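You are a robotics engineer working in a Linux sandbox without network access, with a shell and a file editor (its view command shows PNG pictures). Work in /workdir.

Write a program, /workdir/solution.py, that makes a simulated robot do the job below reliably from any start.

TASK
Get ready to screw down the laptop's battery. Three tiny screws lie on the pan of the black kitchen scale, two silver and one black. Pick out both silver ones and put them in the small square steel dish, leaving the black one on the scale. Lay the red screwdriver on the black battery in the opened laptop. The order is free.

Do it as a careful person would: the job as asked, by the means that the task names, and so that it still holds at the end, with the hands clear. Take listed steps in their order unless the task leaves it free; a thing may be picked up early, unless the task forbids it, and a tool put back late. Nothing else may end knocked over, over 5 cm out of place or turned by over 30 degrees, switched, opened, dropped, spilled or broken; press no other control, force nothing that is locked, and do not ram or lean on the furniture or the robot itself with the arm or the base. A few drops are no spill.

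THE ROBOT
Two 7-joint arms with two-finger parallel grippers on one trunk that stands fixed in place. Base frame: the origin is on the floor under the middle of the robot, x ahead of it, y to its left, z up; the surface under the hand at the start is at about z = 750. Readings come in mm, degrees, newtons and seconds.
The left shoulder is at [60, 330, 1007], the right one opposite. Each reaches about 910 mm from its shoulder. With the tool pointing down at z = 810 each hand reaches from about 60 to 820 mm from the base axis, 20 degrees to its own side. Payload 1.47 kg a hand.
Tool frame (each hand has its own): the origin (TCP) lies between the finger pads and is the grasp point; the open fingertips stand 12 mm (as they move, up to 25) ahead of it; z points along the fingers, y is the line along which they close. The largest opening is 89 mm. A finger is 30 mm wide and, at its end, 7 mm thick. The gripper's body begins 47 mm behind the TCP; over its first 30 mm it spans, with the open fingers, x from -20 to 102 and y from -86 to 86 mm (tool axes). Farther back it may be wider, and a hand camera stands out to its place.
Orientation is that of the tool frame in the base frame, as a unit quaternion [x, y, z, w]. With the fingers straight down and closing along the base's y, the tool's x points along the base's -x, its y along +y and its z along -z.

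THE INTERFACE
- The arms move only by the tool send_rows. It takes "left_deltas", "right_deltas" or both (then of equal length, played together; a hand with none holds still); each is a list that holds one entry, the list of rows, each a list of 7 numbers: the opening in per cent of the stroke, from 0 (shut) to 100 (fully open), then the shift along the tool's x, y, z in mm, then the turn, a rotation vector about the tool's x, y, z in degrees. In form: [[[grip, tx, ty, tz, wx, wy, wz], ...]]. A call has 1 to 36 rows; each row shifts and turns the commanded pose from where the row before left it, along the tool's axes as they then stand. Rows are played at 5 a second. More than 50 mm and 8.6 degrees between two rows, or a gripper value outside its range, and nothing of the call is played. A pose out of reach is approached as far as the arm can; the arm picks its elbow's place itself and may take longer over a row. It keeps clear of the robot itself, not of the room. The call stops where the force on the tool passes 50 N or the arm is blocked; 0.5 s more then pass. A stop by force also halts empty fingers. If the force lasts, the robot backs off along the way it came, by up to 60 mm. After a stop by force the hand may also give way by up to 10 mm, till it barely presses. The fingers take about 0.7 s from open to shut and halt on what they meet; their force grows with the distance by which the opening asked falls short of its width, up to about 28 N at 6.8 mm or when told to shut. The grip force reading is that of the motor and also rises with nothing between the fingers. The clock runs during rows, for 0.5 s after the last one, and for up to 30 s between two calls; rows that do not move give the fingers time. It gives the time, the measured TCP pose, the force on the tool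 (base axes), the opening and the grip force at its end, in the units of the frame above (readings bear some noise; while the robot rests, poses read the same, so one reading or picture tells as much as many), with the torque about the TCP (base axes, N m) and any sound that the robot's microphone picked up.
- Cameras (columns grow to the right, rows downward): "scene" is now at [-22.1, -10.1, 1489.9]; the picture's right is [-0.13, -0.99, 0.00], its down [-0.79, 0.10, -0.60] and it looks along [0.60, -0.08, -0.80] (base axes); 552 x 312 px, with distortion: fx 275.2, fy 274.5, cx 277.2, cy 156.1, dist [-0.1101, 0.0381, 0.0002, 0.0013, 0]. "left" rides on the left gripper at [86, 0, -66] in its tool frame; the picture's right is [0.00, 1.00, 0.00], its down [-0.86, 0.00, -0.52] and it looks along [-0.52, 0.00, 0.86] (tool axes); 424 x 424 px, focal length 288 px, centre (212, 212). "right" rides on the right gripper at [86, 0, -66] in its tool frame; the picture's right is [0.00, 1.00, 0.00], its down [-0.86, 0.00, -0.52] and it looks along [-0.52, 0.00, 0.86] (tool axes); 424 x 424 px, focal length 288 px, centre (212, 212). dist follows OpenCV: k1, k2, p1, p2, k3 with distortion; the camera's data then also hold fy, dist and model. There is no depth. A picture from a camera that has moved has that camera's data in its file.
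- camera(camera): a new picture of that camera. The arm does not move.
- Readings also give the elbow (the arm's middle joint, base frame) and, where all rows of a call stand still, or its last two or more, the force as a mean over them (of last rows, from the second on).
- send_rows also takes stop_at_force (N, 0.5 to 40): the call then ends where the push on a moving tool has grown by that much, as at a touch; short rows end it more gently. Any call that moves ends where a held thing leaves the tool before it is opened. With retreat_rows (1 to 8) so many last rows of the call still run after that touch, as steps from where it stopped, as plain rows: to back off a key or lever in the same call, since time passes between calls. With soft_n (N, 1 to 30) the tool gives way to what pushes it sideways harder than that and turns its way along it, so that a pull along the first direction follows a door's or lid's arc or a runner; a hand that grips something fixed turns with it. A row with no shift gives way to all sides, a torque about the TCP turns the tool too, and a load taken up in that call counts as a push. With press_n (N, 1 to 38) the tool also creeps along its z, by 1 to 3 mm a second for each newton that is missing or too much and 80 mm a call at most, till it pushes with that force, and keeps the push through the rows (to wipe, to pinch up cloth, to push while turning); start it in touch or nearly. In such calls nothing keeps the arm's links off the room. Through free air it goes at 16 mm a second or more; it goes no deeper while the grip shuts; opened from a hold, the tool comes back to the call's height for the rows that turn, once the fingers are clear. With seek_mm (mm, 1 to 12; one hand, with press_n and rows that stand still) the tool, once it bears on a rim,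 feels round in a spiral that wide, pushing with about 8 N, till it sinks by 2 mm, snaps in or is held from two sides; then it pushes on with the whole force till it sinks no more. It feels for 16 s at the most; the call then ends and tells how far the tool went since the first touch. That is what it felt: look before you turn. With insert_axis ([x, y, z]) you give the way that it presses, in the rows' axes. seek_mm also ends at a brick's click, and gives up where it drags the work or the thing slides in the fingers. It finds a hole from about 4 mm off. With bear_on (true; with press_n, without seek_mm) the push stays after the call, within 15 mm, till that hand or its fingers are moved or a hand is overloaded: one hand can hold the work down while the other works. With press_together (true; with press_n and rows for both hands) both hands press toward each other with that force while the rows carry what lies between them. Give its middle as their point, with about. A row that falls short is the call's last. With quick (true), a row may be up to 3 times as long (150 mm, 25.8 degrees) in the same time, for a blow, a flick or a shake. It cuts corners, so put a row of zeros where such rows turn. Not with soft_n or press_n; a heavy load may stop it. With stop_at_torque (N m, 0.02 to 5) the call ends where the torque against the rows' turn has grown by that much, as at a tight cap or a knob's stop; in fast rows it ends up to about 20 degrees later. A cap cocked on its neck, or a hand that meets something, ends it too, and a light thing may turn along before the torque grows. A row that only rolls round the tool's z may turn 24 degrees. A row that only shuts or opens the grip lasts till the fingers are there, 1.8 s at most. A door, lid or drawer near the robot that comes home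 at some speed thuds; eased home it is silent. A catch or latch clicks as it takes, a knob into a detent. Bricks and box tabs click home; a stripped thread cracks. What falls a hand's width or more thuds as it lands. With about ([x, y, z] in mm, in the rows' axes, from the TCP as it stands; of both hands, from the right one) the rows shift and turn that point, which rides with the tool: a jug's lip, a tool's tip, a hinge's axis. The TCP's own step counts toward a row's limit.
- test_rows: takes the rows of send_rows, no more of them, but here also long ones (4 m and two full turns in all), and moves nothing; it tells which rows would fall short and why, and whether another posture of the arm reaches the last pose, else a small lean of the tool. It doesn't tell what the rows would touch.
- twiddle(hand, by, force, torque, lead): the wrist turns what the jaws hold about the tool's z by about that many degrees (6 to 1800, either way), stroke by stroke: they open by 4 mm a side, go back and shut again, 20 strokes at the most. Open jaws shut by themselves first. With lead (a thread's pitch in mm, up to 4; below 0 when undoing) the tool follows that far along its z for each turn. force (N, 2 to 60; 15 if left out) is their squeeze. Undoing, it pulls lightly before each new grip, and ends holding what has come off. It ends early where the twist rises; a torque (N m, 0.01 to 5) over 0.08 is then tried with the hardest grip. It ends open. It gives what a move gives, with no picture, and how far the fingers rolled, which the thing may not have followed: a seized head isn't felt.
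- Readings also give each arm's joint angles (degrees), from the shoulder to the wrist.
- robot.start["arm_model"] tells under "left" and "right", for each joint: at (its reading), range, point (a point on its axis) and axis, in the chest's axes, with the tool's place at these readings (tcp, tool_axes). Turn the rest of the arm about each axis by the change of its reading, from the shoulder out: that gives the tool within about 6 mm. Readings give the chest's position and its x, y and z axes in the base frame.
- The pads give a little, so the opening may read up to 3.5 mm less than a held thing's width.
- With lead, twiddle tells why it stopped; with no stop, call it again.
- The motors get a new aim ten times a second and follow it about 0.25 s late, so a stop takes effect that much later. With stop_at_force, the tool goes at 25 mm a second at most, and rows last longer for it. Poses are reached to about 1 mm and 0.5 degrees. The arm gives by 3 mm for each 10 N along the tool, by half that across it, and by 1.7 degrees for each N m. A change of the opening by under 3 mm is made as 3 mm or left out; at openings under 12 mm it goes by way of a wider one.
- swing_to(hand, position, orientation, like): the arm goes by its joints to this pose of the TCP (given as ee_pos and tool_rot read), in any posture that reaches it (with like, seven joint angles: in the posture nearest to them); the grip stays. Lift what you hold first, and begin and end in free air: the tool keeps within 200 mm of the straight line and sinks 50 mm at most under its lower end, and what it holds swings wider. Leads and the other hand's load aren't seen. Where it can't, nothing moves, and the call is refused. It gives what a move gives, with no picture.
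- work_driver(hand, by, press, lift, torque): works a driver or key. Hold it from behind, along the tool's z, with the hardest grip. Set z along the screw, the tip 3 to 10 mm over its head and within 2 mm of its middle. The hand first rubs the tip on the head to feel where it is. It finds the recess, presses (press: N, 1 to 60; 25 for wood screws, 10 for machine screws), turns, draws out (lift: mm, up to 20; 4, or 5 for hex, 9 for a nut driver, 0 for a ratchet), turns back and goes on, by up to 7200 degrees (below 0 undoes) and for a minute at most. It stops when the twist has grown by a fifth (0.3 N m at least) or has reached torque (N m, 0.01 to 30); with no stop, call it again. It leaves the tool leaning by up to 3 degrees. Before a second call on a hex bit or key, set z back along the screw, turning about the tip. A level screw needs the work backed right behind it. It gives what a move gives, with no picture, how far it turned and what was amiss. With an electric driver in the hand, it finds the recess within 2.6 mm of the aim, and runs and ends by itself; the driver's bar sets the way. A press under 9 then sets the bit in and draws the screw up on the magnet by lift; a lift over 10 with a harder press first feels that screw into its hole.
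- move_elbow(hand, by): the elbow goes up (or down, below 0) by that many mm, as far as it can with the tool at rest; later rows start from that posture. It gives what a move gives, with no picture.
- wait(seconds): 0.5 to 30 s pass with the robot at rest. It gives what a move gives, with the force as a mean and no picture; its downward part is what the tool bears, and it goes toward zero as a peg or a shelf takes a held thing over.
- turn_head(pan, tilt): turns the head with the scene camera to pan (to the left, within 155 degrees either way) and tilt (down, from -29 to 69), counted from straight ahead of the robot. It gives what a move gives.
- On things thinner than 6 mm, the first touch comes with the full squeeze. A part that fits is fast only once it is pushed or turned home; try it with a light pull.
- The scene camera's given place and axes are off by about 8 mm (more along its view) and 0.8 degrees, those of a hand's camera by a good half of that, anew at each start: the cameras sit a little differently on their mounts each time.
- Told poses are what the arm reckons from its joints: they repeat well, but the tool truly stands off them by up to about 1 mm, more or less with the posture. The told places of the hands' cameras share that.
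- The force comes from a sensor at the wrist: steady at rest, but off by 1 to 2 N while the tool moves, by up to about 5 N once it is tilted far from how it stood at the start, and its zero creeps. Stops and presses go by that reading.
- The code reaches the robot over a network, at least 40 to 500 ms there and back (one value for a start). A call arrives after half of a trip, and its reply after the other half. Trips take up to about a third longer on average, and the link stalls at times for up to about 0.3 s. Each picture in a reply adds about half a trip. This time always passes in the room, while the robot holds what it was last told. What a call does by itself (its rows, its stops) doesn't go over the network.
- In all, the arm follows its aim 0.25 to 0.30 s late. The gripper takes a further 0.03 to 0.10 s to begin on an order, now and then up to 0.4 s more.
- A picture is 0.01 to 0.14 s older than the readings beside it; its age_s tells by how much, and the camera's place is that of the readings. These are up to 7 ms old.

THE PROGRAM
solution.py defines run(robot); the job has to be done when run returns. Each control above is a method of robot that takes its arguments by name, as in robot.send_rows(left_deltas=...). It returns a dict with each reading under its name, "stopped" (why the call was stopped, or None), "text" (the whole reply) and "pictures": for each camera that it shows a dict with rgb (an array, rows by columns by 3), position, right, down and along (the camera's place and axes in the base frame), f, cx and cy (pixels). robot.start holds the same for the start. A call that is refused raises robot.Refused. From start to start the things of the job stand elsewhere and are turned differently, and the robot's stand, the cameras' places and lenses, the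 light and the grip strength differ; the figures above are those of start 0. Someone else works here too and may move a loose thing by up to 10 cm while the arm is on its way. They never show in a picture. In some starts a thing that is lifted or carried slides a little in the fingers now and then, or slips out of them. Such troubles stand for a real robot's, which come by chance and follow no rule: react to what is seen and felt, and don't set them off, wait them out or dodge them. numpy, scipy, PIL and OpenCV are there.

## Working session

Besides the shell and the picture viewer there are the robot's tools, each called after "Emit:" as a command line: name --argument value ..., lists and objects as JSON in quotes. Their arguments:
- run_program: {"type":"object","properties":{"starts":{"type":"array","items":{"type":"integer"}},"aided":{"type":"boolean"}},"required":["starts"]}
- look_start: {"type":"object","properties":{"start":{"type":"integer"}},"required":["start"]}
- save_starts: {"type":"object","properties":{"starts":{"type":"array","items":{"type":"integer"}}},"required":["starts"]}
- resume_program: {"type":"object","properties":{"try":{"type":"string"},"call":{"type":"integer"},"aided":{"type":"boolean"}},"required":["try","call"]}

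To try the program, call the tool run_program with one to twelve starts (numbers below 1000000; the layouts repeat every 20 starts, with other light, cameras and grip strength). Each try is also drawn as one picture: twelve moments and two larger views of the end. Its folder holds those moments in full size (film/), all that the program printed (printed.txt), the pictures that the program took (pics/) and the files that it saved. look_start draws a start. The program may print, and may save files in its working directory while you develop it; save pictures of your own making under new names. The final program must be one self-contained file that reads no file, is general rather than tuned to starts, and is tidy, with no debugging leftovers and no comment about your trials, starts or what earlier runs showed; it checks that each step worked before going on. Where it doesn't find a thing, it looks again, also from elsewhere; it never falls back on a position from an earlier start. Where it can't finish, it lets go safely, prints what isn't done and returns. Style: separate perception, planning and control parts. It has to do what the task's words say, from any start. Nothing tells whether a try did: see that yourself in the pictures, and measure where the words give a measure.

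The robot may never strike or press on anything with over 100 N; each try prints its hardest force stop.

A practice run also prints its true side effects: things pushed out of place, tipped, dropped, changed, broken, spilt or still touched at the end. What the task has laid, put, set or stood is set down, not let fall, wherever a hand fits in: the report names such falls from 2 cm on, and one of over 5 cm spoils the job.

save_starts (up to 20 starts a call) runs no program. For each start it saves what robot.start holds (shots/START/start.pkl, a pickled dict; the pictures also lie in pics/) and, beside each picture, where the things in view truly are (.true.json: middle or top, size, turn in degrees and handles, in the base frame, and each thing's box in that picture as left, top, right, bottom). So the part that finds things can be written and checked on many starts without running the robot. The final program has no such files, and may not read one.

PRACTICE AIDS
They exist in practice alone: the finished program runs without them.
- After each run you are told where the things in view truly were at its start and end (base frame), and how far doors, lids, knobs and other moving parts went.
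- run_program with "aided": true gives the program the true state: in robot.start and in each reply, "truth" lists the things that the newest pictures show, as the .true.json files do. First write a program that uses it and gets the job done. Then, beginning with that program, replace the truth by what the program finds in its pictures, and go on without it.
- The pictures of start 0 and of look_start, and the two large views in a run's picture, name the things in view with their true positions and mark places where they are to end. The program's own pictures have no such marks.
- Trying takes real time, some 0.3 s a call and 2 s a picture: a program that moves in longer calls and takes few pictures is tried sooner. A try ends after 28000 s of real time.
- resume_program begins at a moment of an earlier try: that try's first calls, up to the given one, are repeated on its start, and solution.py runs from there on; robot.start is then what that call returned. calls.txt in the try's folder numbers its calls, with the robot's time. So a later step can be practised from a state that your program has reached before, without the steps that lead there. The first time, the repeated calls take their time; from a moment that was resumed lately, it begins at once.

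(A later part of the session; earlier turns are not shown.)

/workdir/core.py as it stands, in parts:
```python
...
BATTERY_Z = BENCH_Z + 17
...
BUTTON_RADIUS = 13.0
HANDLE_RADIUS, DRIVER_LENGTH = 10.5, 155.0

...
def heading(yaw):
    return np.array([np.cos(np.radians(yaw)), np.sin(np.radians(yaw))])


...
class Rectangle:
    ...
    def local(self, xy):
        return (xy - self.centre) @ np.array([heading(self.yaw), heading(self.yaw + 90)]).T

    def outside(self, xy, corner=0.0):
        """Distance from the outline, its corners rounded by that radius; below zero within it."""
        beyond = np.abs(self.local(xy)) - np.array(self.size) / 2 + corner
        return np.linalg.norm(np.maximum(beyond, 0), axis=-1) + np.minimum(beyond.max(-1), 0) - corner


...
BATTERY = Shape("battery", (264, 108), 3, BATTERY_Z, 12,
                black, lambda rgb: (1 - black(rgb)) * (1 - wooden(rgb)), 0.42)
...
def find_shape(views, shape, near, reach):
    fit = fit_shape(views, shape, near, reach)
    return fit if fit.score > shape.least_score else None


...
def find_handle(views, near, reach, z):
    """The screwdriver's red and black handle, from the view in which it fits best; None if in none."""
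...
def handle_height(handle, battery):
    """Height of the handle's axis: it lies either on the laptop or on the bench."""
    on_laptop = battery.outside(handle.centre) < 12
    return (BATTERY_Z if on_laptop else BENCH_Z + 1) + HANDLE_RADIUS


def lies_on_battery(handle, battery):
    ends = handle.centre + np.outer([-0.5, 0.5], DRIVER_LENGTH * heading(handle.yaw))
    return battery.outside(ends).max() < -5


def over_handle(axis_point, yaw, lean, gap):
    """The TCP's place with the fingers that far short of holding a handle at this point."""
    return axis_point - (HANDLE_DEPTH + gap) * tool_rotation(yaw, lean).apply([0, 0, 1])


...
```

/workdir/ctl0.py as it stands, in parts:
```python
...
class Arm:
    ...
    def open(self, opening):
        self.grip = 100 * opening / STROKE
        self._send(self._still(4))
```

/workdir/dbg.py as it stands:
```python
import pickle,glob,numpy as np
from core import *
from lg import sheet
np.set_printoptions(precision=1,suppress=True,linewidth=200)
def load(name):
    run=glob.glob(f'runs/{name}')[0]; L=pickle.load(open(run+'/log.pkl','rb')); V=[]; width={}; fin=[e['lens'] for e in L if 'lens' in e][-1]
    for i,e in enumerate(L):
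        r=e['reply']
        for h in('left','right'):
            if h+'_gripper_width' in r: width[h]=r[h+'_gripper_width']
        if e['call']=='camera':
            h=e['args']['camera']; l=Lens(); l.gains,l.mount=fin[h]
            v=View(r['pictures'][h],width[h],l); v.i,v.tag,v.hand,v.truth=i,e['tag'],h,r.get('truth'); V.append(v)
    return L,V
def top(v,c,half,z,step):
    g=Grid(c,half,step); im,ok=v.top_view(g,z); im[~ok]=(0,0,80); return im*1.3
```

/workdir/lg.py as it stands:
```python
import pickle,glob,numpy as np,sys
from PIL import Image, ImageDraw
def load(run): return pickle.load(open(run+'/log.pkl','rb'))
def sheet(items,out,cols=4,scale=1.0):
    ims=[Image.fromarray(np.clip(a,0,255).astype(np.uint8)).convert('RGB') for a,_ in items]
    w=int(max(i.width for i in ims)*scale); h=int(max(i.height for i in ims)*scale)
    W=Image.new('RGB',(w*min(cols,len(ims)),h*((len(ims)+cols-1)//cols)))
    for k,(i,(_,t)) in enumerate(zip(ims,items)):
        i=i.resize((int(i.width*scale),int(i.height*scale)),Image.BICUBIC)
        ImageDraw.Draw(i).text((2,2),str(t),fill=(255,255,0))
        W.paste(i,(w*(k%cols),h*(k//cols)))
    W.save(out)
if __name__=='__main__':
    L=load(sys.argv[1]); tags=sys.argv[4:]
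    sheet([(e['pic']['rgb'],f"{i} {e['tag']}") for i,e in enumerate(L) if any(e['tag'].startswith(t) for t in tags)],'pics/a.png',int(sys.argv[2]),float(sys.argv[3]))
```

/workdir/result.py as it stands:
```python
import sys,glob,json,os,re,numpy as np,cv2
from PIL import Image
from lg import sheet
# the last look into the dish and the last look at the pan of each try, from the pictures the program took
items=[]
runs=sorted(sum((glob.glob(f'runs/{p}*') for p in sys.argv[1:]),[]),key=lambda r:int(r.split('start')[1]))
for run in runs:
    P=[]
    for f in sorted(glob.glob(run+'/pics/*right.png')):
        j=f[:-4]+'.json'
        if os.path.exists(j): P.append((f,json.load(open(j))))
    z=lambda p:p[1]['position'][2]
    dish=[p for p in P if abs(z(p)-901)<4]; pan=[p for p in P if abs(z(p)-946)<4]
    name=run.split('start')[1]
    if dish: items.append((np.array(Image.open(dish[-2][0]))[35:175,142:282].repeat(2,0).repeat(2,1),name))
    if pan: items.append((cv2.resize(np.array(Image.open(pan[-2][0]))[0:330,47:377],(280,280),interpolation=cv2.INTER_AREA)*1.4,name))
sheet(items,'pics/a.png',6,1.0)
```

View /workdir/pics/a.png

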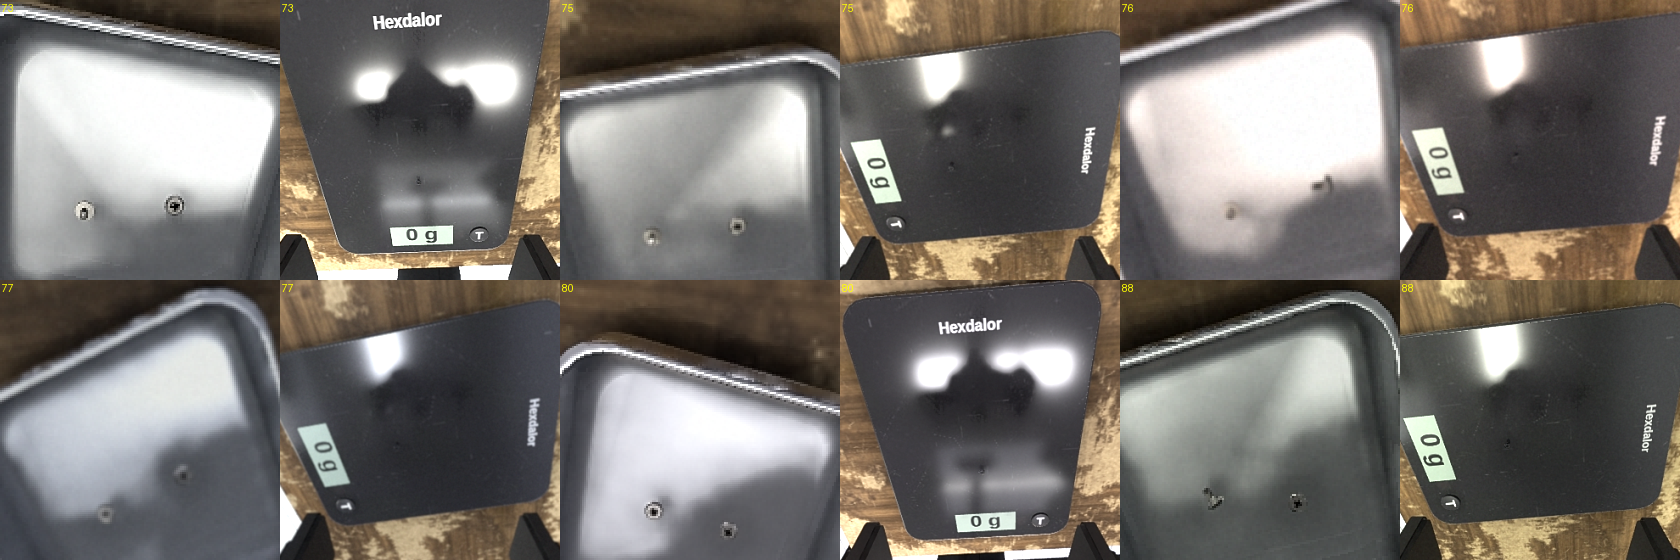

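```bash
cd /workdir && python - <<'EOF'
s=open('core.py').read()
s=s.replace("HANDLE_RADIUS, DRIVER_LENGTH = 10.5, 155.0","HANDLE_RADIUS, HANDLE_TO_TIP = 10.5, 100.0")
old=s[s.index("def lies_on_battery("):s.index("def over_handle(")]
new='''def lies_on_battery(handle, battery):
    """Whether all of the screwdriver is on the battery, whichever way its tip points."""
    ends = handle.centre + np.outer([-1, 1], HANDLE_TO_TIP * heading(handle.yaw))
    return battery.outside(ends).max() < -HANDLE_RADIUS


'''
s=s.replace(old,new)
open('core.py','w').write(s)
EOF
grep -n "DRIVER_LENGTH\|HANDLE_TO_TIP" core.py
cat > t35.py <<'EOF'
# margins of the on-battery check in logged runs
from dbg import *
import glob,itertools
for run in sorted(glob.glob('runs/020*')+glob.glob('runs/014*')+glob.glob('runs/015*')):
    try: L,V=load(run.split('/')[1])
    except Exception as e: print(run,'no log'); continue
    vs=[v for v in V if v.hand=='left' and '_look_at_battery' in v.tag and 'search' not in v.tag][-2:]
    b=find_shape(vs,BATTERY,np.array([750,70.]),200)
    h=find_handle(vs,b.centre,300,BATTERY_Z); h=find_handle(vs,h.centre,30,handle_height(h,b))
    ends = h.centre + np.outer([-1, 1], HANDLE_TO_TIP * heading(h.yaw))
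    print(run,b.centre,b.local(h.centre),round(b.outside(ends).max(),1),lies_on_battery(h,b),flush=True)
    del L,V
EOF
python t35.py
```

```text
33:HANDLE_RADIUS, HANDLE_TO_TIP = 10.5, 100.0
612:    ends = handle.centre + np.outer([-1, 1], HANDLE_TO_TIP * heading(handle.yaw))
runs/014_start80 [705.8  17.6] [-3.6  7.4] -28.4 True
runs/014_start81 [752.6  66. ] [0.4 6.3] -31.6 True
runs/014_start82 [804.  70.] [-1.8  5.6] -30.2 True
runs/014_start83 [704.2 117.8] [-2.1  8. ] -29.9 True
runs/014_start84 [752.6 114.8] [-0.6  7.5] -31.4 True
runs/014_start85 [705.8  22.2] [1.7 6.7] -30.3 True
runs/014_start86 [757.2 118.4] [-0.7  4.3] -31.3 True
runs/014_start87 [703.2  64.4] [0.  8.5] -32.0 True
runs/014_start88 [706.8  67. ] [-1.5  5.6] -30.5 True
runs/014_start89 [804.  116.4] [-0.3  5. ] -31.7 True
runs/015_start10099 [752.6  66. ] [-2.8  6.6] -29.2 True
runs/015_start1090 [803.  66.] [-1.6  7. ] -30.4 True
runs/015_start2091 [755.2 121. ] [0.8 5.4] -31.2 True
runs/015_start3092 [705.2  66.4] [-2.5  6.1] -29.5 True
runs/015_start4093 [751.6  66. ] [-3.2  7.3] -28.8 True
runs/015_start5094 [753.6  67. ] [-3.4  6.2] -28.6 True
runs/015_start6095 [752.6 118. ] [ 3.3 10.1] -28.7 True
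runs/015_start7096 [704.2  67. ] [-0.2  8.6] -31.8 True
runs/015_start8097 [752.6  66. ] [-0.9  7.6] -31.1 True
runs/015_start9098 [805.   67.4] [-3.7  4.4] -28.3 True
runs/020_start73 [753.6  66. ] [-0.9  7.2] -31.1 True
runs/020_start75 [753.6 118.4] [-0.9  6.9] -31.1 True
runs/020_start76 [704.2  67.4] [46.6 47. ] 14.6 False
runs/020_start77 [751.6  65. ] [0.5 6.6] -31.5 True
runs/020_start80 [705.8  17.6] [-1.1  8.4] -30.9 True
runs/020_start88 [706.8  66. ] [-2.   6.7] -30.0 True
```

```bash
cd /workdir && cp core.py solution.py && python -c "import solution" && grep -n -i -E "pickle|open\(|inject|truth|trial|debug" solution.py; md5sum solution.py
```

```text
f2bd626aa63fe05d3bf2a9db5c464da4  solution.py
```

Emit:
run_program --starts '[31400,52721,73842,94163,115584,136905,157226,178547,199868,210189]'

```text
start 31400: the program ran to its end; ended at 250 s after 170 calls; force stops 0; side effects: none; picture: runs/021_start31400/film.png
truly, at the start (base frame, mm): steel screw dish middle [434.0, -318.0, 765.0], turned 171.0 degrees; red precision screwdriver middle [625.0, 124.0, 762.0], turned -94.0 degrees; fitted laptop battery middle [705.0, 19.0, 764.0], turned -94.0 degrees; kitchen scale tare button middle [344.0, -105.0, 769.0], slid to -0.0 (shut 0.0, open 2.0); kitchen scale middle [430.0, -50.0, 759.0], turned -90.0 degrees; red screwdriver's swivel cap middle [620.0, 49.0, 762.0], turned to -0.0 degrees (shut 0.0, open 360.0); laptop bottom cover middle [659.0, -457.0, 752.0], turned -95.0 degrees; orange screwdriver middle [728.0, -170.0, 758.0], turned -7.0 degrees
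truly, at the end (base frame, mm): steel screw dish middle [434.0, -318.0, 765.0], turned 171.0 degrees; red precision screwdriver middle [699.0, 34.0, 777.0], turned -94.0 degrees; fitted laptop battery middle [705.0, 19.0, 764.0], turned -94.0 degrees; screw box lid middle [665.0, 445.0, 855.0], turned to 125.6 degrees (shut 0.0, open 185.0); kitchen scale middle [430.0, -50.0, 759.0], turned -90.0 degrees; port board middle [672.0, 370.0, 755.0], turned 25.0 degrees; large hinge plate middle [676.0, 353.0, 754.0], turned -73.0 degrees; laptop bottom cover middle [659.0, -457.0, 752.0], turned -95.0 degrees; compartment screw box middle [701.0, 301.0, 767.0], turned -76.0 degrees
truly, parts that move: kitchen scale tare button slides from 0 (shut) to 2 (open) mm: -0 at the start, -0 to -0 on the way, -0 at the end; red screwdriver's swivel cap turns from 0 (shut) to 360 (open) degrees: -0 at the start, -0 to -0 on the way, -0 at the end; laptop screen turns from 0 (shut) to 130 (open) degrees: -0 at the start, -0 to -0 on the way, -0 at the end; top tower drawer slides from 0 (shut) to 105 (open) mm: 0 at the start, 0 to 0 on the way, 0 at the end; left laptop fan turns from 0 (shut) to 360 (open) degrees: 0 at the start, 0 to 0 on the way, 0 at the end; fourth tower drawer slides from 0 (shut) to 105 (open) mm: 0 at the start, 0 to 0 on the way, 0 at the end; middle tower drawer slides from 0 (shut) to 105 (open) mm: 0 at the start, 0 to 0 on the way, 0 at the end; screw box lid turns from 0 (shut) to 185 (open) degrees: 125.6 at the start, 125.6 to 125.6 on the way, 125.6 at the end
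Done: lay the red screwdriver on the battery
Done: put both silver screws in the dish

start 52721: the program ran to its end; ended at 331 s after 212 calls; force stops 0; side effects: none; picture: runs/021_start52721/film.png
truly, at the start (base frame, mm): steel screw dish middle [495.0, -390.0, 765.0], turned -178.0 degrees; red precision screwdriver middle [675.0, 174.0, 762.0], turned -94.0 degrees; fitted laptop battery middle [755.0, 69.0, 764.0], turned -94.0 degrees; kitchen scale tare button middle [394.0, -55.0, 769.0], slid to -0.0 (shut 0.0, open 2.0); kitchen scale middle [480.0, 0.0, 759.0], turned -90.0 degrees; red screwdriver's swivel cap middle [670.0, 99.0, 762.0], turned to -0.0 degrees (shut 0.0, open 360.0)
truly, at the end (base frame, mm): steel screw dish middle [520.0, -445.0, 765.0], turned -177.0 degrees; red precision screwdriver middle [748.0, 85.0, 777.0], turned -94.0 degrees; fitted laptop battery middle [755.0, 69.0, 764.0], turned -94.0 degrees; kitchen scale tare button middle [394.0, -55.0, 769.0], slid to -0.0 (shut 0.0, open 2.0); screw box lid middle [715.0, 495.0, 855.0], turned to 125.6 degrees (shut 0.0, open 185.0); laptop bottom cover middle [709.0, -407.0, 752.0], turned -95.0 degrees; kitchen scale middle [480.0, 0.0, 759.0], turned -90.0 degrees
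truly, parts that move: kitchen scale tare button slides from 0 (shut) to 2 (open) mm: -0 at the start, -0 to -0 on the way, -0 at the end; red screwdriver's swivel cap turns from 0 (shut) to 360 (open) degrees: -0 at the start, -0 to -0 on the way, -0 at the end; laptop screen turns from 0 (shut) to 130 (open) degrees: -0 at the start, -0 to -0 on the way, -0 at the end; right laptop fan turns from 0 (shut) to 360 (open) degrees: 0 at the start, 0 to 0 on the way, 0 at the end; left laptop fan turns from 0 (shut) to 360 (open) degrees: 0 at the start, 0 to 0 on the way, 0 at the end; top tower drawer slides from 0 (shut) to 105 (open) mm: 0 at the start, 0 to 0 on the way, 0 at the end; fourth tower drawer slides from 0 (shut) to 105 (open) mm: 0 at the start, 0 to 0 on the way, 0 at the end; screw box lid turns from 0 (shut) to 185 (open) degrees: 125.6 at the start, 125.6 to 125.6 on the way, 125.6 at the end
Done: lay the red screwdriver on the battery
Done: put both silver screws in the dish

start 73842: the program ran to its end; ended at 276 s after 183 calls; force stops 0; side effects: none; picture: runs/021_start73842/film.png
truly, at the start (base frame, mm): steel screw dish middle [552.0, -148.0, 765.0], turned 164.0 degrees; red precision screwdriver middle [725.0, 174.0, 762.0], turned -94.0 degrees; fitted laptop battery middle [805.0, 69.0, 764.0], turned -94.0 degrees; kitchen scale tare button middle [444.0, -55.0, 769.0], slid to -0.0 (shut 0.0, open 2.0); kitchen scale middle [530.0, 0.0, 759.0], turned -90.0 degrees; red screwdriver's swivel cap middle [720.0, 99.0, 762.0], turned to -0.0 degrees (shut 0.0, open 360.0)
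truly, at the end (base frame, mm): steel screw dish middle [503.0, -172.0, 765.0], turned 166.0 degrees; red precision screwdriver middle [802.0, 84.0, 777.0], turned -94.0 degrees; fitted laptop battery middle [805.0, 69.0, 764.0], turned -94.0 degrees; screw box lid middle [765.0, 495.0, 855.0], turned to 125.6 degrees (shut 0.0, open 185.0)
truly, parts that move: kitchen scale tare button slides from 0 (shut) to 2 (open) mm: -0 at the start, -0 to -0 on the way, -0 at the end; red screwdriver's swivel cap turns from 0 (shut) to 360 (open) degrees: -0 at the start, -0 to -0 on the way, -0 at the end; laptop screen turns from 0 (shut) to 130 (open) degrees: -0 at the start, -0 to -0 on the way, -0 at the end; right laptop fan turns from 0 (shut) to 360 (open) degrees: 0 at the start, 0 to 0 on the way, 0 at the end; left laptop fan turns from 0 (shut) to 360 (open) degrees: 0 at the start, 0 to 0 on the way, 0 at the end; screw box lid turns from 0 (shut) to 185 (open) degrees: 125.6 at the start, 125.6 to 125.6 on the way, 125.6 at the end; top tower drawer slides from 0 (shut) to 105 (open) mm: 0 at the start, 0 to 0 on the way, 0 at the end; fourth tower drawer slides from 0 (shut) to 105 (open) mm: 0 at the start, 0 to 0 on the way, 0 at the end
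Done: lay the red screwdriver on the battery
Done: put both silver screws in the dish

start 94163: the program ran to its end; ended at 235 s after 172 calls; force stops 0; side effects: none; picture: runs/021_start94163/film.png
truly, at the start (base frame, mm): steel screw dish middle [391.0, -259.0, 765.0], turned -174.0 degrees; red precision screwdriver middle [625.0, 224.0, 762.0], turned -94.0 degrees; fitted laptop battery middle [705.0, 119.0, 764.0], turned -94.0 degrees; red screwdriver's swivel cap middle [620.0, 149.0, 762.0], turned to -0.0 degrees (shut 0.0, open 360.0); odd black screw middle [408.0, 50.0, 771.0], turned -90.0 degrees; kitchen scale middle [430.0, 50.0, 759.0], turned -90.0 degrees; kitchen scale tare button middle [344.0, -5.0, 769.0], slid to -0.0 (shut 0.0, open 2.0); compartment screw box middle [701.0, 401.0, 767.0], turned -76.0 degrees; large hinge plate middle [676.0, 453.0, 754.0], turned -73.0 degrees; laptop screen middle [758.0, 129.0, 754.0], turned to -0.0 degrees (shut 0.0, open 130.0); screw box lid middle [665.0, 545.0, 855.0], turned to 125.6 degrees (shut 0.0, open 185.0); opened laptop middle [758.0, 129.0, 762.0], turned -94.0 degrees; port board middle [672.0, 470.0, 755.0], turned 25.0 degrees; top tower drawer middle [853.0, 372.0, 970.0], slid to 0.0 (shut 0.0, open 105.0); laptop bottom cover middle [659.0, -357.0, 752.0], turned -95.0 degrees; port board middle [694.0, 460.0, 754.0], turned 7.0 degrees
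truly, at the end (base frame, mm): steel screw dish middle [391.0, -259.0, 765.0], turned -174.0 degrees; red precision screwdriver middle [697.0, 135.0, 777.0], turned -94.0 degrees; fitted laptop battery middle [705.0, 119.0, 764.0], turned -94.0 degrees; screw box lid middle [665.0, 545.0, 855.0], turned to 125.6 degrees (shut 0.0, open 185.0); laptop bottom cover middle [659.0, -357.0, 752.0], turned -95.0 degrees; kitchen scale middle [430.0, 50.0, 759.0], turned -90.0 degrees; compartment screw box middle [701.0, 401.0, 767.0], turned -76.0 degrees; kitchen scale tare button middle [344.0, -5.0, 769.0], slid to -0.0 (shut 0.0, open 2.0)
truly, parts that move: red screwdriver's swivel cap turns from 0 (shut) to 360 (open) degrees: -0 at the start, -0 to -0 on the way, -0 at the end; kitchen scale tare button slides from 0 (shut) to 2 (open) mm: -0 at the start, -0 to -0 on the way, -0 at the end; laptop screen turns from 0 (shut) to 130 (open) degrees: -0 at the start, -0 to -0 on the way, -0 at the end; screw box lid turns from 0 (shut) to 185 (open) degrees: 125.6 at the start, 125.6 to 125.6 on the way, 125.6 at the end; top tower drawer slides from 0 (shut) to 105 (open) mm: 0 at the start, 0 to 0 on the way, 0 at the end; right laptop fan turns from 0 (shut) to 360 (open) degrees: 0 at the start, 0 to 0 on the way, 0 at the end; orange screwdriver's swivel cap turns from 0 (shut) to 360 (open) degrees: 0 at the start, 0 to 0 on the way, 0 at the end; left laptop fan turns from 0 (shut) to 360 (open) degrees: 0 at the start, 0 to 0 on the way, 0 at the end
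Done: lay the red screwdriver on the battery
Done: put both silver screws in the dish

start 115584: the program ran to its end; ended at 244 s after 179 calls; force stops 0; side effects: none; picture: runs/021_start115584/film.png
truly, at the start (base frame, mm): steel screw dish middle [509.0, -264.0, 765.0], turned 13.0 degrees; red precision screwdriver middle [675.0, 224.0, 762.0], turned -94.0 degrees; fitted laptop battery middle [755.0, 119.0, 764.0], turned -94.0 degrees; laptop bottom cover middle [709.0, -357.0, 752.0], turned -95.0 degrees; kitchen scale middle [480.0, 50.0, 759.0], turned -90.0 degrees; kitchen scale tare button middle [394.0, -5.0, 769.0], slid to -0.0 (shut 0.0, open 2.0); bit holder cover middle [859.0, -277.0, 794.0], turned -90.0 degrees; orange screwdriver middle [778.0, -70.0, 758.0], turned -7.0 degrees; loose rubber foot middle [816.0, -95.0, 753.0], turned 10.0 degrees; cleaning toothbrush middle [829.0, -111.0, 758.0], turned 20.0 degrees; red screwdriver's swivel cap middle [670.0, 149.0, 762.0], turned to -0.0 degrees (shut 0.0, open 360.0); screwdriver bit holder middle [880.0, -213.0, 777.0], turned -90.0 degrees; orange screwdriver's swivel cap middle [841.0, -78.0, 761.0], turned to 0.0 degrees (shut 0.0, open 360.0); foil-wrapped SSD middle [814.0, 38.0, 764.0], turned -95.0 degrees; mains adapter middle [888.0, -430.0, 765.0], turned -93.0 degrees
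truly, at the end (base frame, mm): steel screw dish middle [560.0, -197.0, 765.0], turned 14.0 degrees; red precision screwdriver middle [748.0, 133.0, 777.0], turned -94.0 degrees; fitted laptop battery middle [755.0, 119.0, 764.0], turned -94.0 degrees; kitchen scale middle [480.0, 50.0, 759.0], turned -90.0 degrees; screw box lid middle [715.0, 545.0, 855.0], turned to 125.6 degrees (shut 0.0, open 185.0); laptop bottom cover middle [709.0, -357.0, 752.0], turned -95.0 degrees
truly, parts that move: kitchen scale tare button slides from 0 (shut) to 2 (open) mm: -0 at the start, -0 to -0 on the way, -0 at the end; red screwdriver's swivel cap turns from 0 (shut) to 360 (open) degrees: -0 at the start, -0 to -0 on the way, -0 at the end; orange screwdriver's swivel cap turns from 0 (shut) to 360 (open) degrees: 0 at the start, 0 to 0 on the way, 0 at the end; laptop screen turns from 0 (shut) to 130 (open) degrees: -0 at the start, -0 to -0 on the way, -0 at the end; right laptop fan turns from 0 (shut) to 360 (open) degrees: 0 at the start, 0 to 0 on the way, -0 at the end; left laptop fan turns from 0 (shut) to 360 (open) degrees: 0 at the start, 0 to 0 on the way, -0 at the end; top tower drawer slides from 0 (shut) to 105 (open) mm: 0 at the start, 0 to 0 on the way, 0 at the end; fourth tower drawer slides from 0 (shut) to 105 (open) mm: 0 at the start, 0 to 0 on the way, 0 at the end
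Done: lay the red screwdriver on the battery
Done: put both silver screws in the dish

start 136905: the program ran to its end; ended at 263 s after 186 calls; force stops 0; side effects: none; picture: runs/021_start136905/film.png
truly, at the start (base frame, mm): steel screw dish middle [420.0, -386.0, 765.0], turned -163.0 degrees; red precision screwdriver middle [625.0, 124.0, 762.0], turned -94.0 degrees; fitted laptop battery middle [705.0, 19.0, 764.0], turned -94.0 degrees; kitchen scale middle [430.0, -50.0, 759.0], turned -90.0 degrees; laptop bottom cover middle [659.0, -457.0, 752.0], turned -95.0 degrees; kitchen scale tare button middle [344.0, -105.0, 769.0], slid to -0.0 (shut 0.0, open 2.0); orange screwdriver middle [728.0, -170.0, 758.0], turned -7.0 degrees; bit holder cover middle [809.0, -377.0, 794.0], turned -90.0 degrees; loose rubber foot middle [766.0, -195.0, 753.0], turned 10.0 degrees; cleaning toothbrush middle [779.0, -211.0, 758.0], turned 20.0 degrees; orange screwdriver's swivel cap middle [791.0, -178.0, 761.0], turned to 0.0 degrees (shut 0.0, open 360.0); screwdriver bit holder middle [830.0, -313.0, 777.0], turned -90.0 degrees; red screwdriver's swivel cap middle [620.0, 49.0, 762.0], turned to -0.0 degrees (shut 0.0, open 360.0); foil-wrapped SSD middle [764.0, -62.0, 764.0], turned -95.0 degrees; spray nozzle middle [929.0, -268.0, 882.0], slid to -0.0 (shut 0.0, open 2.0); right laptop fan middle [812.0, -98.0, 766.0], turned to 0.0 degrees (shut 0.0, open 360.0)
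truly, at the end (base frame, mm): steel screw dish middle [420.0, -386.0, 765.0], turned -163.0 degrees; red precision screwdriver middle [698.0, 33.0, 777.0], turned -94.0 degrees; fitted laptop battery middle [705.0, 19.0, 764.0], turned -94.0 degrees; screw box lid middle [665.0, 445.0, 855.0], turned to 125.6 degrees (shut 0.0, open 185.0); kitchen scale tare button middle [344.0, -105.0, 769.0], slid to -0.0 (shut 0.0, open 2.0); kitchen scale middle [430.0, -50.0, 759.0], turned -90.0 degrees; laptop bottom cover middle [659.0, -457.0, 752.0], turned -95.0 degrees; compartment screw box middle [701.0, 301.0, 767.0], turned -76.0 degrees
truly, parts that move: kitchen scale tare button slides from 0 (shut) to 2 (open) mm: -0 at the start, -0 to -0 on the way, -0 at the end; orange screwdriver's swivel cap turns from 0 (shut) to 360 (open) degrees: 0 at the start, 0 to 0 on the way, 0 at the end; red screwdriver's swivel cap turns from 0 (shut) to 360 (open) degrees: -0 at the start, -0 to -0 on the way, 0 at the end; spray nozzle slides from 0 (shut) to 2 (open) mm: -0 at the start, -0 to -0 on the way, -0 at the end; right laptop fan turns from 0 (shut) to 360 (open) degrees: 0 at the start, 0 to 0 on the way, -0 at the end; laptop screen turns from 0 (shut) to 130 (open) degrees: -0 at the start, -0 to -0 on the way, -0 at the end; left laptop fan turns from 0 (shut) to 360 (open) degrees: 0 at the start, 0 to 0 on the way, -0 at the end; fourth tower drawer slides from 0 (shut) to 105 (open) mm: 0 at the start, 0 to 0 on the way, 0 at the end
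Done: lay the red screwdriver on the battery
Done: put both silver screws in the dish

start 157226: the program ran to its end; ended at 244 s after 200 calls; force stops 0; side effects: none; picture: runs/021_start157226/film.png
truly, at the start (base frame, mm): steel screw dish middle [536.0, -147.0, 765.0], turned 70.0 degrees; red precision screwdriver middle [675.0, 224.0, 762.0], turned -94.0 degrees; fitted laptop battery middle [755.0, 119.0, 764.0], turned -94.0 degrees; screw box lid middle [715.0, 545.0, 855.0], turned to 125.6 degrees (shut 0.0, open 185.0); compartment screw box middle [751.0, 401.0, 767.0], turned -76.0 degrees; large hinge plate middle [726.0, 453.0, 754.0], turned -73.0 degrees; kitchen scale tare button middle [394.0, -5.0, 769.0], slid to -0.0 (shut 0.0, open 2.0); port board middle [722.0, 470.0, 755.0], turned 25.0 degrees; red screwdriver's swivel cap middle [670.0, 149.0, 762.0], turned to -0.0 degrees (shut 0.0, open 360.0); narrow hinge plate middle [752.0, 445.0, 753.0], turned -87.0 degrees; port board middle [744.0, 460.0, 754.0], turned 7.0 degrees; small coin cell middle [742.0, 474.0, 754.0], turned -76.0 degrees; top tower drawer middle [903.0, 372.0, 970.0], slid to 0.0 (shut 0.0, open 105.0); large coin cell middle [772.0, 454.0, 754.0], turned -75.0 degrees; dark-wired power jack middle [774.0, 473.0, 756.0], turned 14.0 degrees; pink-wired power jack middle [774.0, 483.0, 756.0], turned -1.0 degrees
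truly, at the end (base frame, mm): steel screw dish middle [442.0, -121.0, 765.0], turned 72.0 degrees; red precision screwdriver middle [745.0, 133.0, 777.0], turned -94.0 degrees; fitted laptop battery middle [755.0, 119.0, 764.0], turned -94.0 degrees; kitchen scale middle [480.0, 50.0, 759.0], turned -90.0 degrees; screw box lid middle [715.0, 545.0, 855.0], turned to 125.6 degrees (shut 0.0, open 185.0); laptop bottom cover middle [709.0, -357.0, 752.0], turned -95.0 degrees
truly, parts that move: screw box lid turns from 0 (shut) to 185 (open) degrees: 125.6 at the start, 125.6 to 125.6 on the way, 125.6 at the end; kitchen scale tare button slides from 0 (shut) to 2 (open) mm: -0 at the start, -0 to -0 on the way, -0 at the end; red screwdriver's swivel cap turns from 0 (shut) to 360 (open) degrees: -0 at the start, -0.1 to -0 on the way, -0.1 at the end; top tower drawer slides from 0 (shut) to 105 (open) mm: 0 at the start, 0 to 0 on the way, 0 at the end; fourth tower drawer slides from 0 (shut) to 105 (open) mm: 0 at the start, 0 to 0 on the way, 0 at the end; laptop screen turns from 0 (shut) to 130 (open) degrees: -0 at the start, -0 to -0 on the way, -0 at the end; right laptop fan turns from 0 (shut) to 360 (open) degrees: 0 at the start, 0 to 0 on the way, -0 at the end; orange screwdriver's swivel cap turns from 0 (shut) to 360 (open) degrees: 0 at the start, 0 to 0 on the way, 0 at the end
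Done: lay the red screwdriver on the battery
Done: put both silver screws in the dish

start 178547: the program ran to its end; ended at 309 s after 175 calls; force stops 0; side effects: none; picture: runs/021_start178547/film.png
truly, at the start (base frame, mm): steel screw dish middle [378.0, -366.0, 765.0], turned -79.0 degrees; red precision screwdriver middle [625.0, 174.0, 762.0], turned -94.0 degrees; fitted laptop battery middle [705.0, 69.0, 764.0], turned -94.0 degrees; kitchen scale middle [430.0, 0.0, 759.0], turned -90.0 degrees; red screwdriver's swivel cap middle [620.0, 99.0, 762.0], turned to -0.0 degrees (shut 0.0, open 360.0); kitchen scale tare button middle [344.0, -55.0, 769.0], slid to -0.0 (shut 0.0, open 2.0); compartment screw box middle [701.0, 351.0, 767.0], turned -76.0 degrees; laptop bottom cover middle [659.0, -407.0, 752.0], turned -95.0 degrees; large hinge plate middle [676.0, 403.0, 754.0], turned -73.0 degrees; laptop screen middle [758.0, 79.0, 754.0], turned to -0.0 degrees (shut 0.0, open 130.0); screw box lid middle [665.0, 495.0, 855.0], turned to 125.6 degrees (shut 0.0, open 185.0); opened laptop middle [758.0, 79.0, 762.0], turned -94.0 degrees; port board middle [672.0, 420.0, 755.0], turned 25.0 degrees; woven work mat middle [757.0, 23.0, 751.0], turned -90.0 degrees; small coin cell middle [692.0, 424.0, 754.0], turned -76.0 degrees
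truly, at the end (base frame, mm): steel screw dish middle [378.0, -366.0, 765.0], turned -79.0 degrees; red precision screwdriver middle [698.0, 86.0, 777.0], turned -94.0 degrees; fitted laptop battery middle [705.0, 69.0, 764.0], turned -94.0 degrees; screw box lid middle [665.0, 495.0, 855.0], turned to 125.6 degrees (shut 0.0, open 185.0); laptop bottom cover middle [659.0, -407.0, 752.0], turned -95.0 degrees; compartment screw box middle [701.0, 351.0, 767.0], turned -76.0 degrees; kitchen scale middle [430.0, 0.0, 759.0], turned -90.0 degrees
truly, parts that move: red screwdriver's swivel cap turns from 0 (shut) to 360 (open) degrees: -0 at the start, -0 to -0 on the way, -0 at the end; kitchen scale tare button slides from 0 (shut) to 2 (open) mm: -0 at the start, -0 to -0 on the way, -0 at the end; laptop screen turns from 0 (shut) to 130 (open) degrees: -0 at the start, -0 to -0 on the way, -0 at the end; screw box lid turns from 0 (shut) to 185 (open) degrees: 125.6 at the start, 125.6 to 125.6 on the way, 125.6 at the end; right laptop fan turns from 0 (shut) to 360 (open) degrees: 0 at the start, 0 to 0 on the way, -0 at the end; left laptop fan turns from 0 (shut) to 360 (open) degrees: 0 at the start, 0 to 0 on the way, -0 at the end; orange screwdriver's swivel cap turns from 0 (shut) to 360 (open) degrees: 0 at the start, 0 to 0 on the way, 0 at the end; fourth tower drawer slides from 0 (shut) to 105 (open) mm: 0 at the start, 0 to 0 on the way, 0 at the end
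Done: lay the red screwdriver on the battery
Done: put both silver screws in the dish

start 199868: the program ran to its end; ended at 234 s after 171 calls; force stops 0; side effects: none; picture: runs/021_start199868/film.png
truly, at the start (base frame, mm): steel screw dish middle [484.0, -400.0, 765.0], turned 6.0 degrees; red precision screwdriver middle [625.0, 174.0, 762.0], turned -94.0 degrees; fitted laptop battery middle [705.0, 69.0, 764.0], turned -94.0 degrees; kitchen scale middle [430.0, 0.0, 759.0], turned -90.0 degrees; red screwdriver's swivel cap middle [620.0, 99.0, 762.0], turned to -0.0 degrees (shut 0.0, open 360.0); kitchen scale tare button middle [344.0, -55.0, 769.0], slid to -0.0 (shut 0.0, open 2.0); laptop screen middle [758.0, 79.0, 754.0], turned to -0.0 degrees (shut 0.0, open 130.0); opened laptop middle [758.0, 79.0, 762.0], turned -94.0 degrees; compartment screw box middle [701.0, 351.0, 767.0], turned -76.0 degrees; woven work mat middle [757.0, 23.0, 751.0], turned -90.0 degrees; foil-wrapped SSD middle [764.0, -12.0, 764.0], turned -95.0 degrees
truly, at the end (base frame, mm): steel screw dish middle [484.0, -400.0, 765.0], turned 6.0 degrees; red precision screwdriver middle [698.0, 85.0, 777.0], turned -94.0 degrees; fitted laptop battery middle [705.0, 69.0, 764.0], turned -94.0 degrees; screw box lid middle [665.0, 495.0, 855.0], turned to 125.6 degrees (shut 0.0, open 185.0); kitchen scale tare button middle [344.0, -55.0, 769.0], slid to -0.0 (shut 0.0, open 2.0); laptop bottom cover middle [659.0, -407.0, 752.0], turned -95.0 degrees; compartment screw box middle [701.0, 351.0, 767.0], turned -76.0 degrees; kitchen scale middle [430.0, 0.0, 759.0], turned -90.0 degrees
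truly, parts that move: red screwdriver's swivel cap turns from 0 (shut) to 360 (open) degrees: -0 at the start, -0 to -0 on the way, -0 at the end; kitchen scale tare button slides from 0 (shut) to 2 (open) mm: -0 at the start, -0 to -0 on the way, -0 at the end; laptop screen turns from 0 (shut) to 130 (open) degrees: -0 at the start, -0 to -0 on the way, -0 at the end; right laptop fan turns from 0 (shut) to 360 (open) degrees: 0 at the start, 0 to 0 on the way, 0 at the end; left laptop fan turns from 0 (shut) to 360 (open) degrees: 0 at the start, 0 to 0 on the way, 0 at the end; top tower drawer slides from 0 (shut) to 105 (open) mm: 0 at the start, 0 to 0 on the way, 0 at the end; fourth tower drawer slides from 0 (shut) to 105 (open) mm: 0 at the start, 0 to 0 on the way, 0 at the end; middle tower drawer slides from 0 (shut) to 105 (open) mm: 0 at the start, 0 to 0 on the way, 0 at the end
Done: lay the red screwdriver on the battery
Done: put both silver screws in the dish

start 210189: the program ran to its end; ended at 283 s after 173 calls; force stops 0; side effects: none; picture: runs/021_start210189/film.png
truly, at the start (base frame, mm): steel screw dish middle [562.0, -337.0, 765.0], turned 126.0 degrees; red precision screwdriver middle [725.0, 224.0, 762.0], turned -94.0 degrees; fitted laptop battery middle [805.0, 119.0, 764.0], turned -94.0 degrees; kitchen scale tare button middle [444.0, -5.0, 769.0], slid to -0.0 (shut 0.0, open 2.0); kitchen scale middle [530.0, 50.0, 759.0], turned -90.0 degrees; red screwdriver's swivel cap middle [720.0, 149.0, 762.0], turned to -0.0 degrees (shut 0.0, open 360.0)
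truly, at the end (base frame, mm): steel screw dish middle [562.0, -337.0, 765.0], turned 126.0 degrees; red precision screwdriver middle [799.0, 133.0, 777.0], turned -94.0 degrees; fitted laptop battery middle [805.0, 119.0, 764.0], turned -94.0 degrees; odd black screw middle [508.0, 50.0, 771.0], turned -90.0 degrees; kitchen scale middle [530.0, 50.0, 759.0], turned -90.0 degrees; kitchen scale tare button middle [444.0, -5.0, 769.0], slid to -0.0 (shut 0.0, open 2.0)
truly, parts that move: kitchen scale tare button slides from 0 (shut) to 2 (open) mm: -0 at the start, -0 to -0 on the way, -0 at the end; red screwdriver's swivel cap turns from 0 (shut) to 360 (open) degrees: -0 at the start, -0.1 to -0 on the way, -0.1 at the end; laptop screen turns from 0 (shut) to 130 (open) degrees: -0 at the start, -0 to -0 on the way, -0 at the end; right laptop fan turns from 0 (shut) to 360 (open) degrees: 0 at the start, 0 to 0 on the way, -0 at the end; orange screwdriver's swivel cap turns from 0 (shut) to 360 (open) degrees: 0 at the start, 0 to 0 on the way, -0 at the end; left laptop fan turns from 0 (shut) to 360 (open) degrees: 0 at the start, 0 to 0 on the way, -0 at the end; top tower drawer slides from 0 (shut) to 105 (open) mm: 0 at the start, 0 to 0 on the way, 0 at the end; fourth tower drawer slides from 0 (shut) to 105 (open) mm: 0 at the start, 0 to 0 on the way, 0 at the end
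Done: lay the red screwdriver on the battery
Done: put both silver screws in the dish
```

```bash
cd /workdir && python result.py 021
```

```text
(no output)
```

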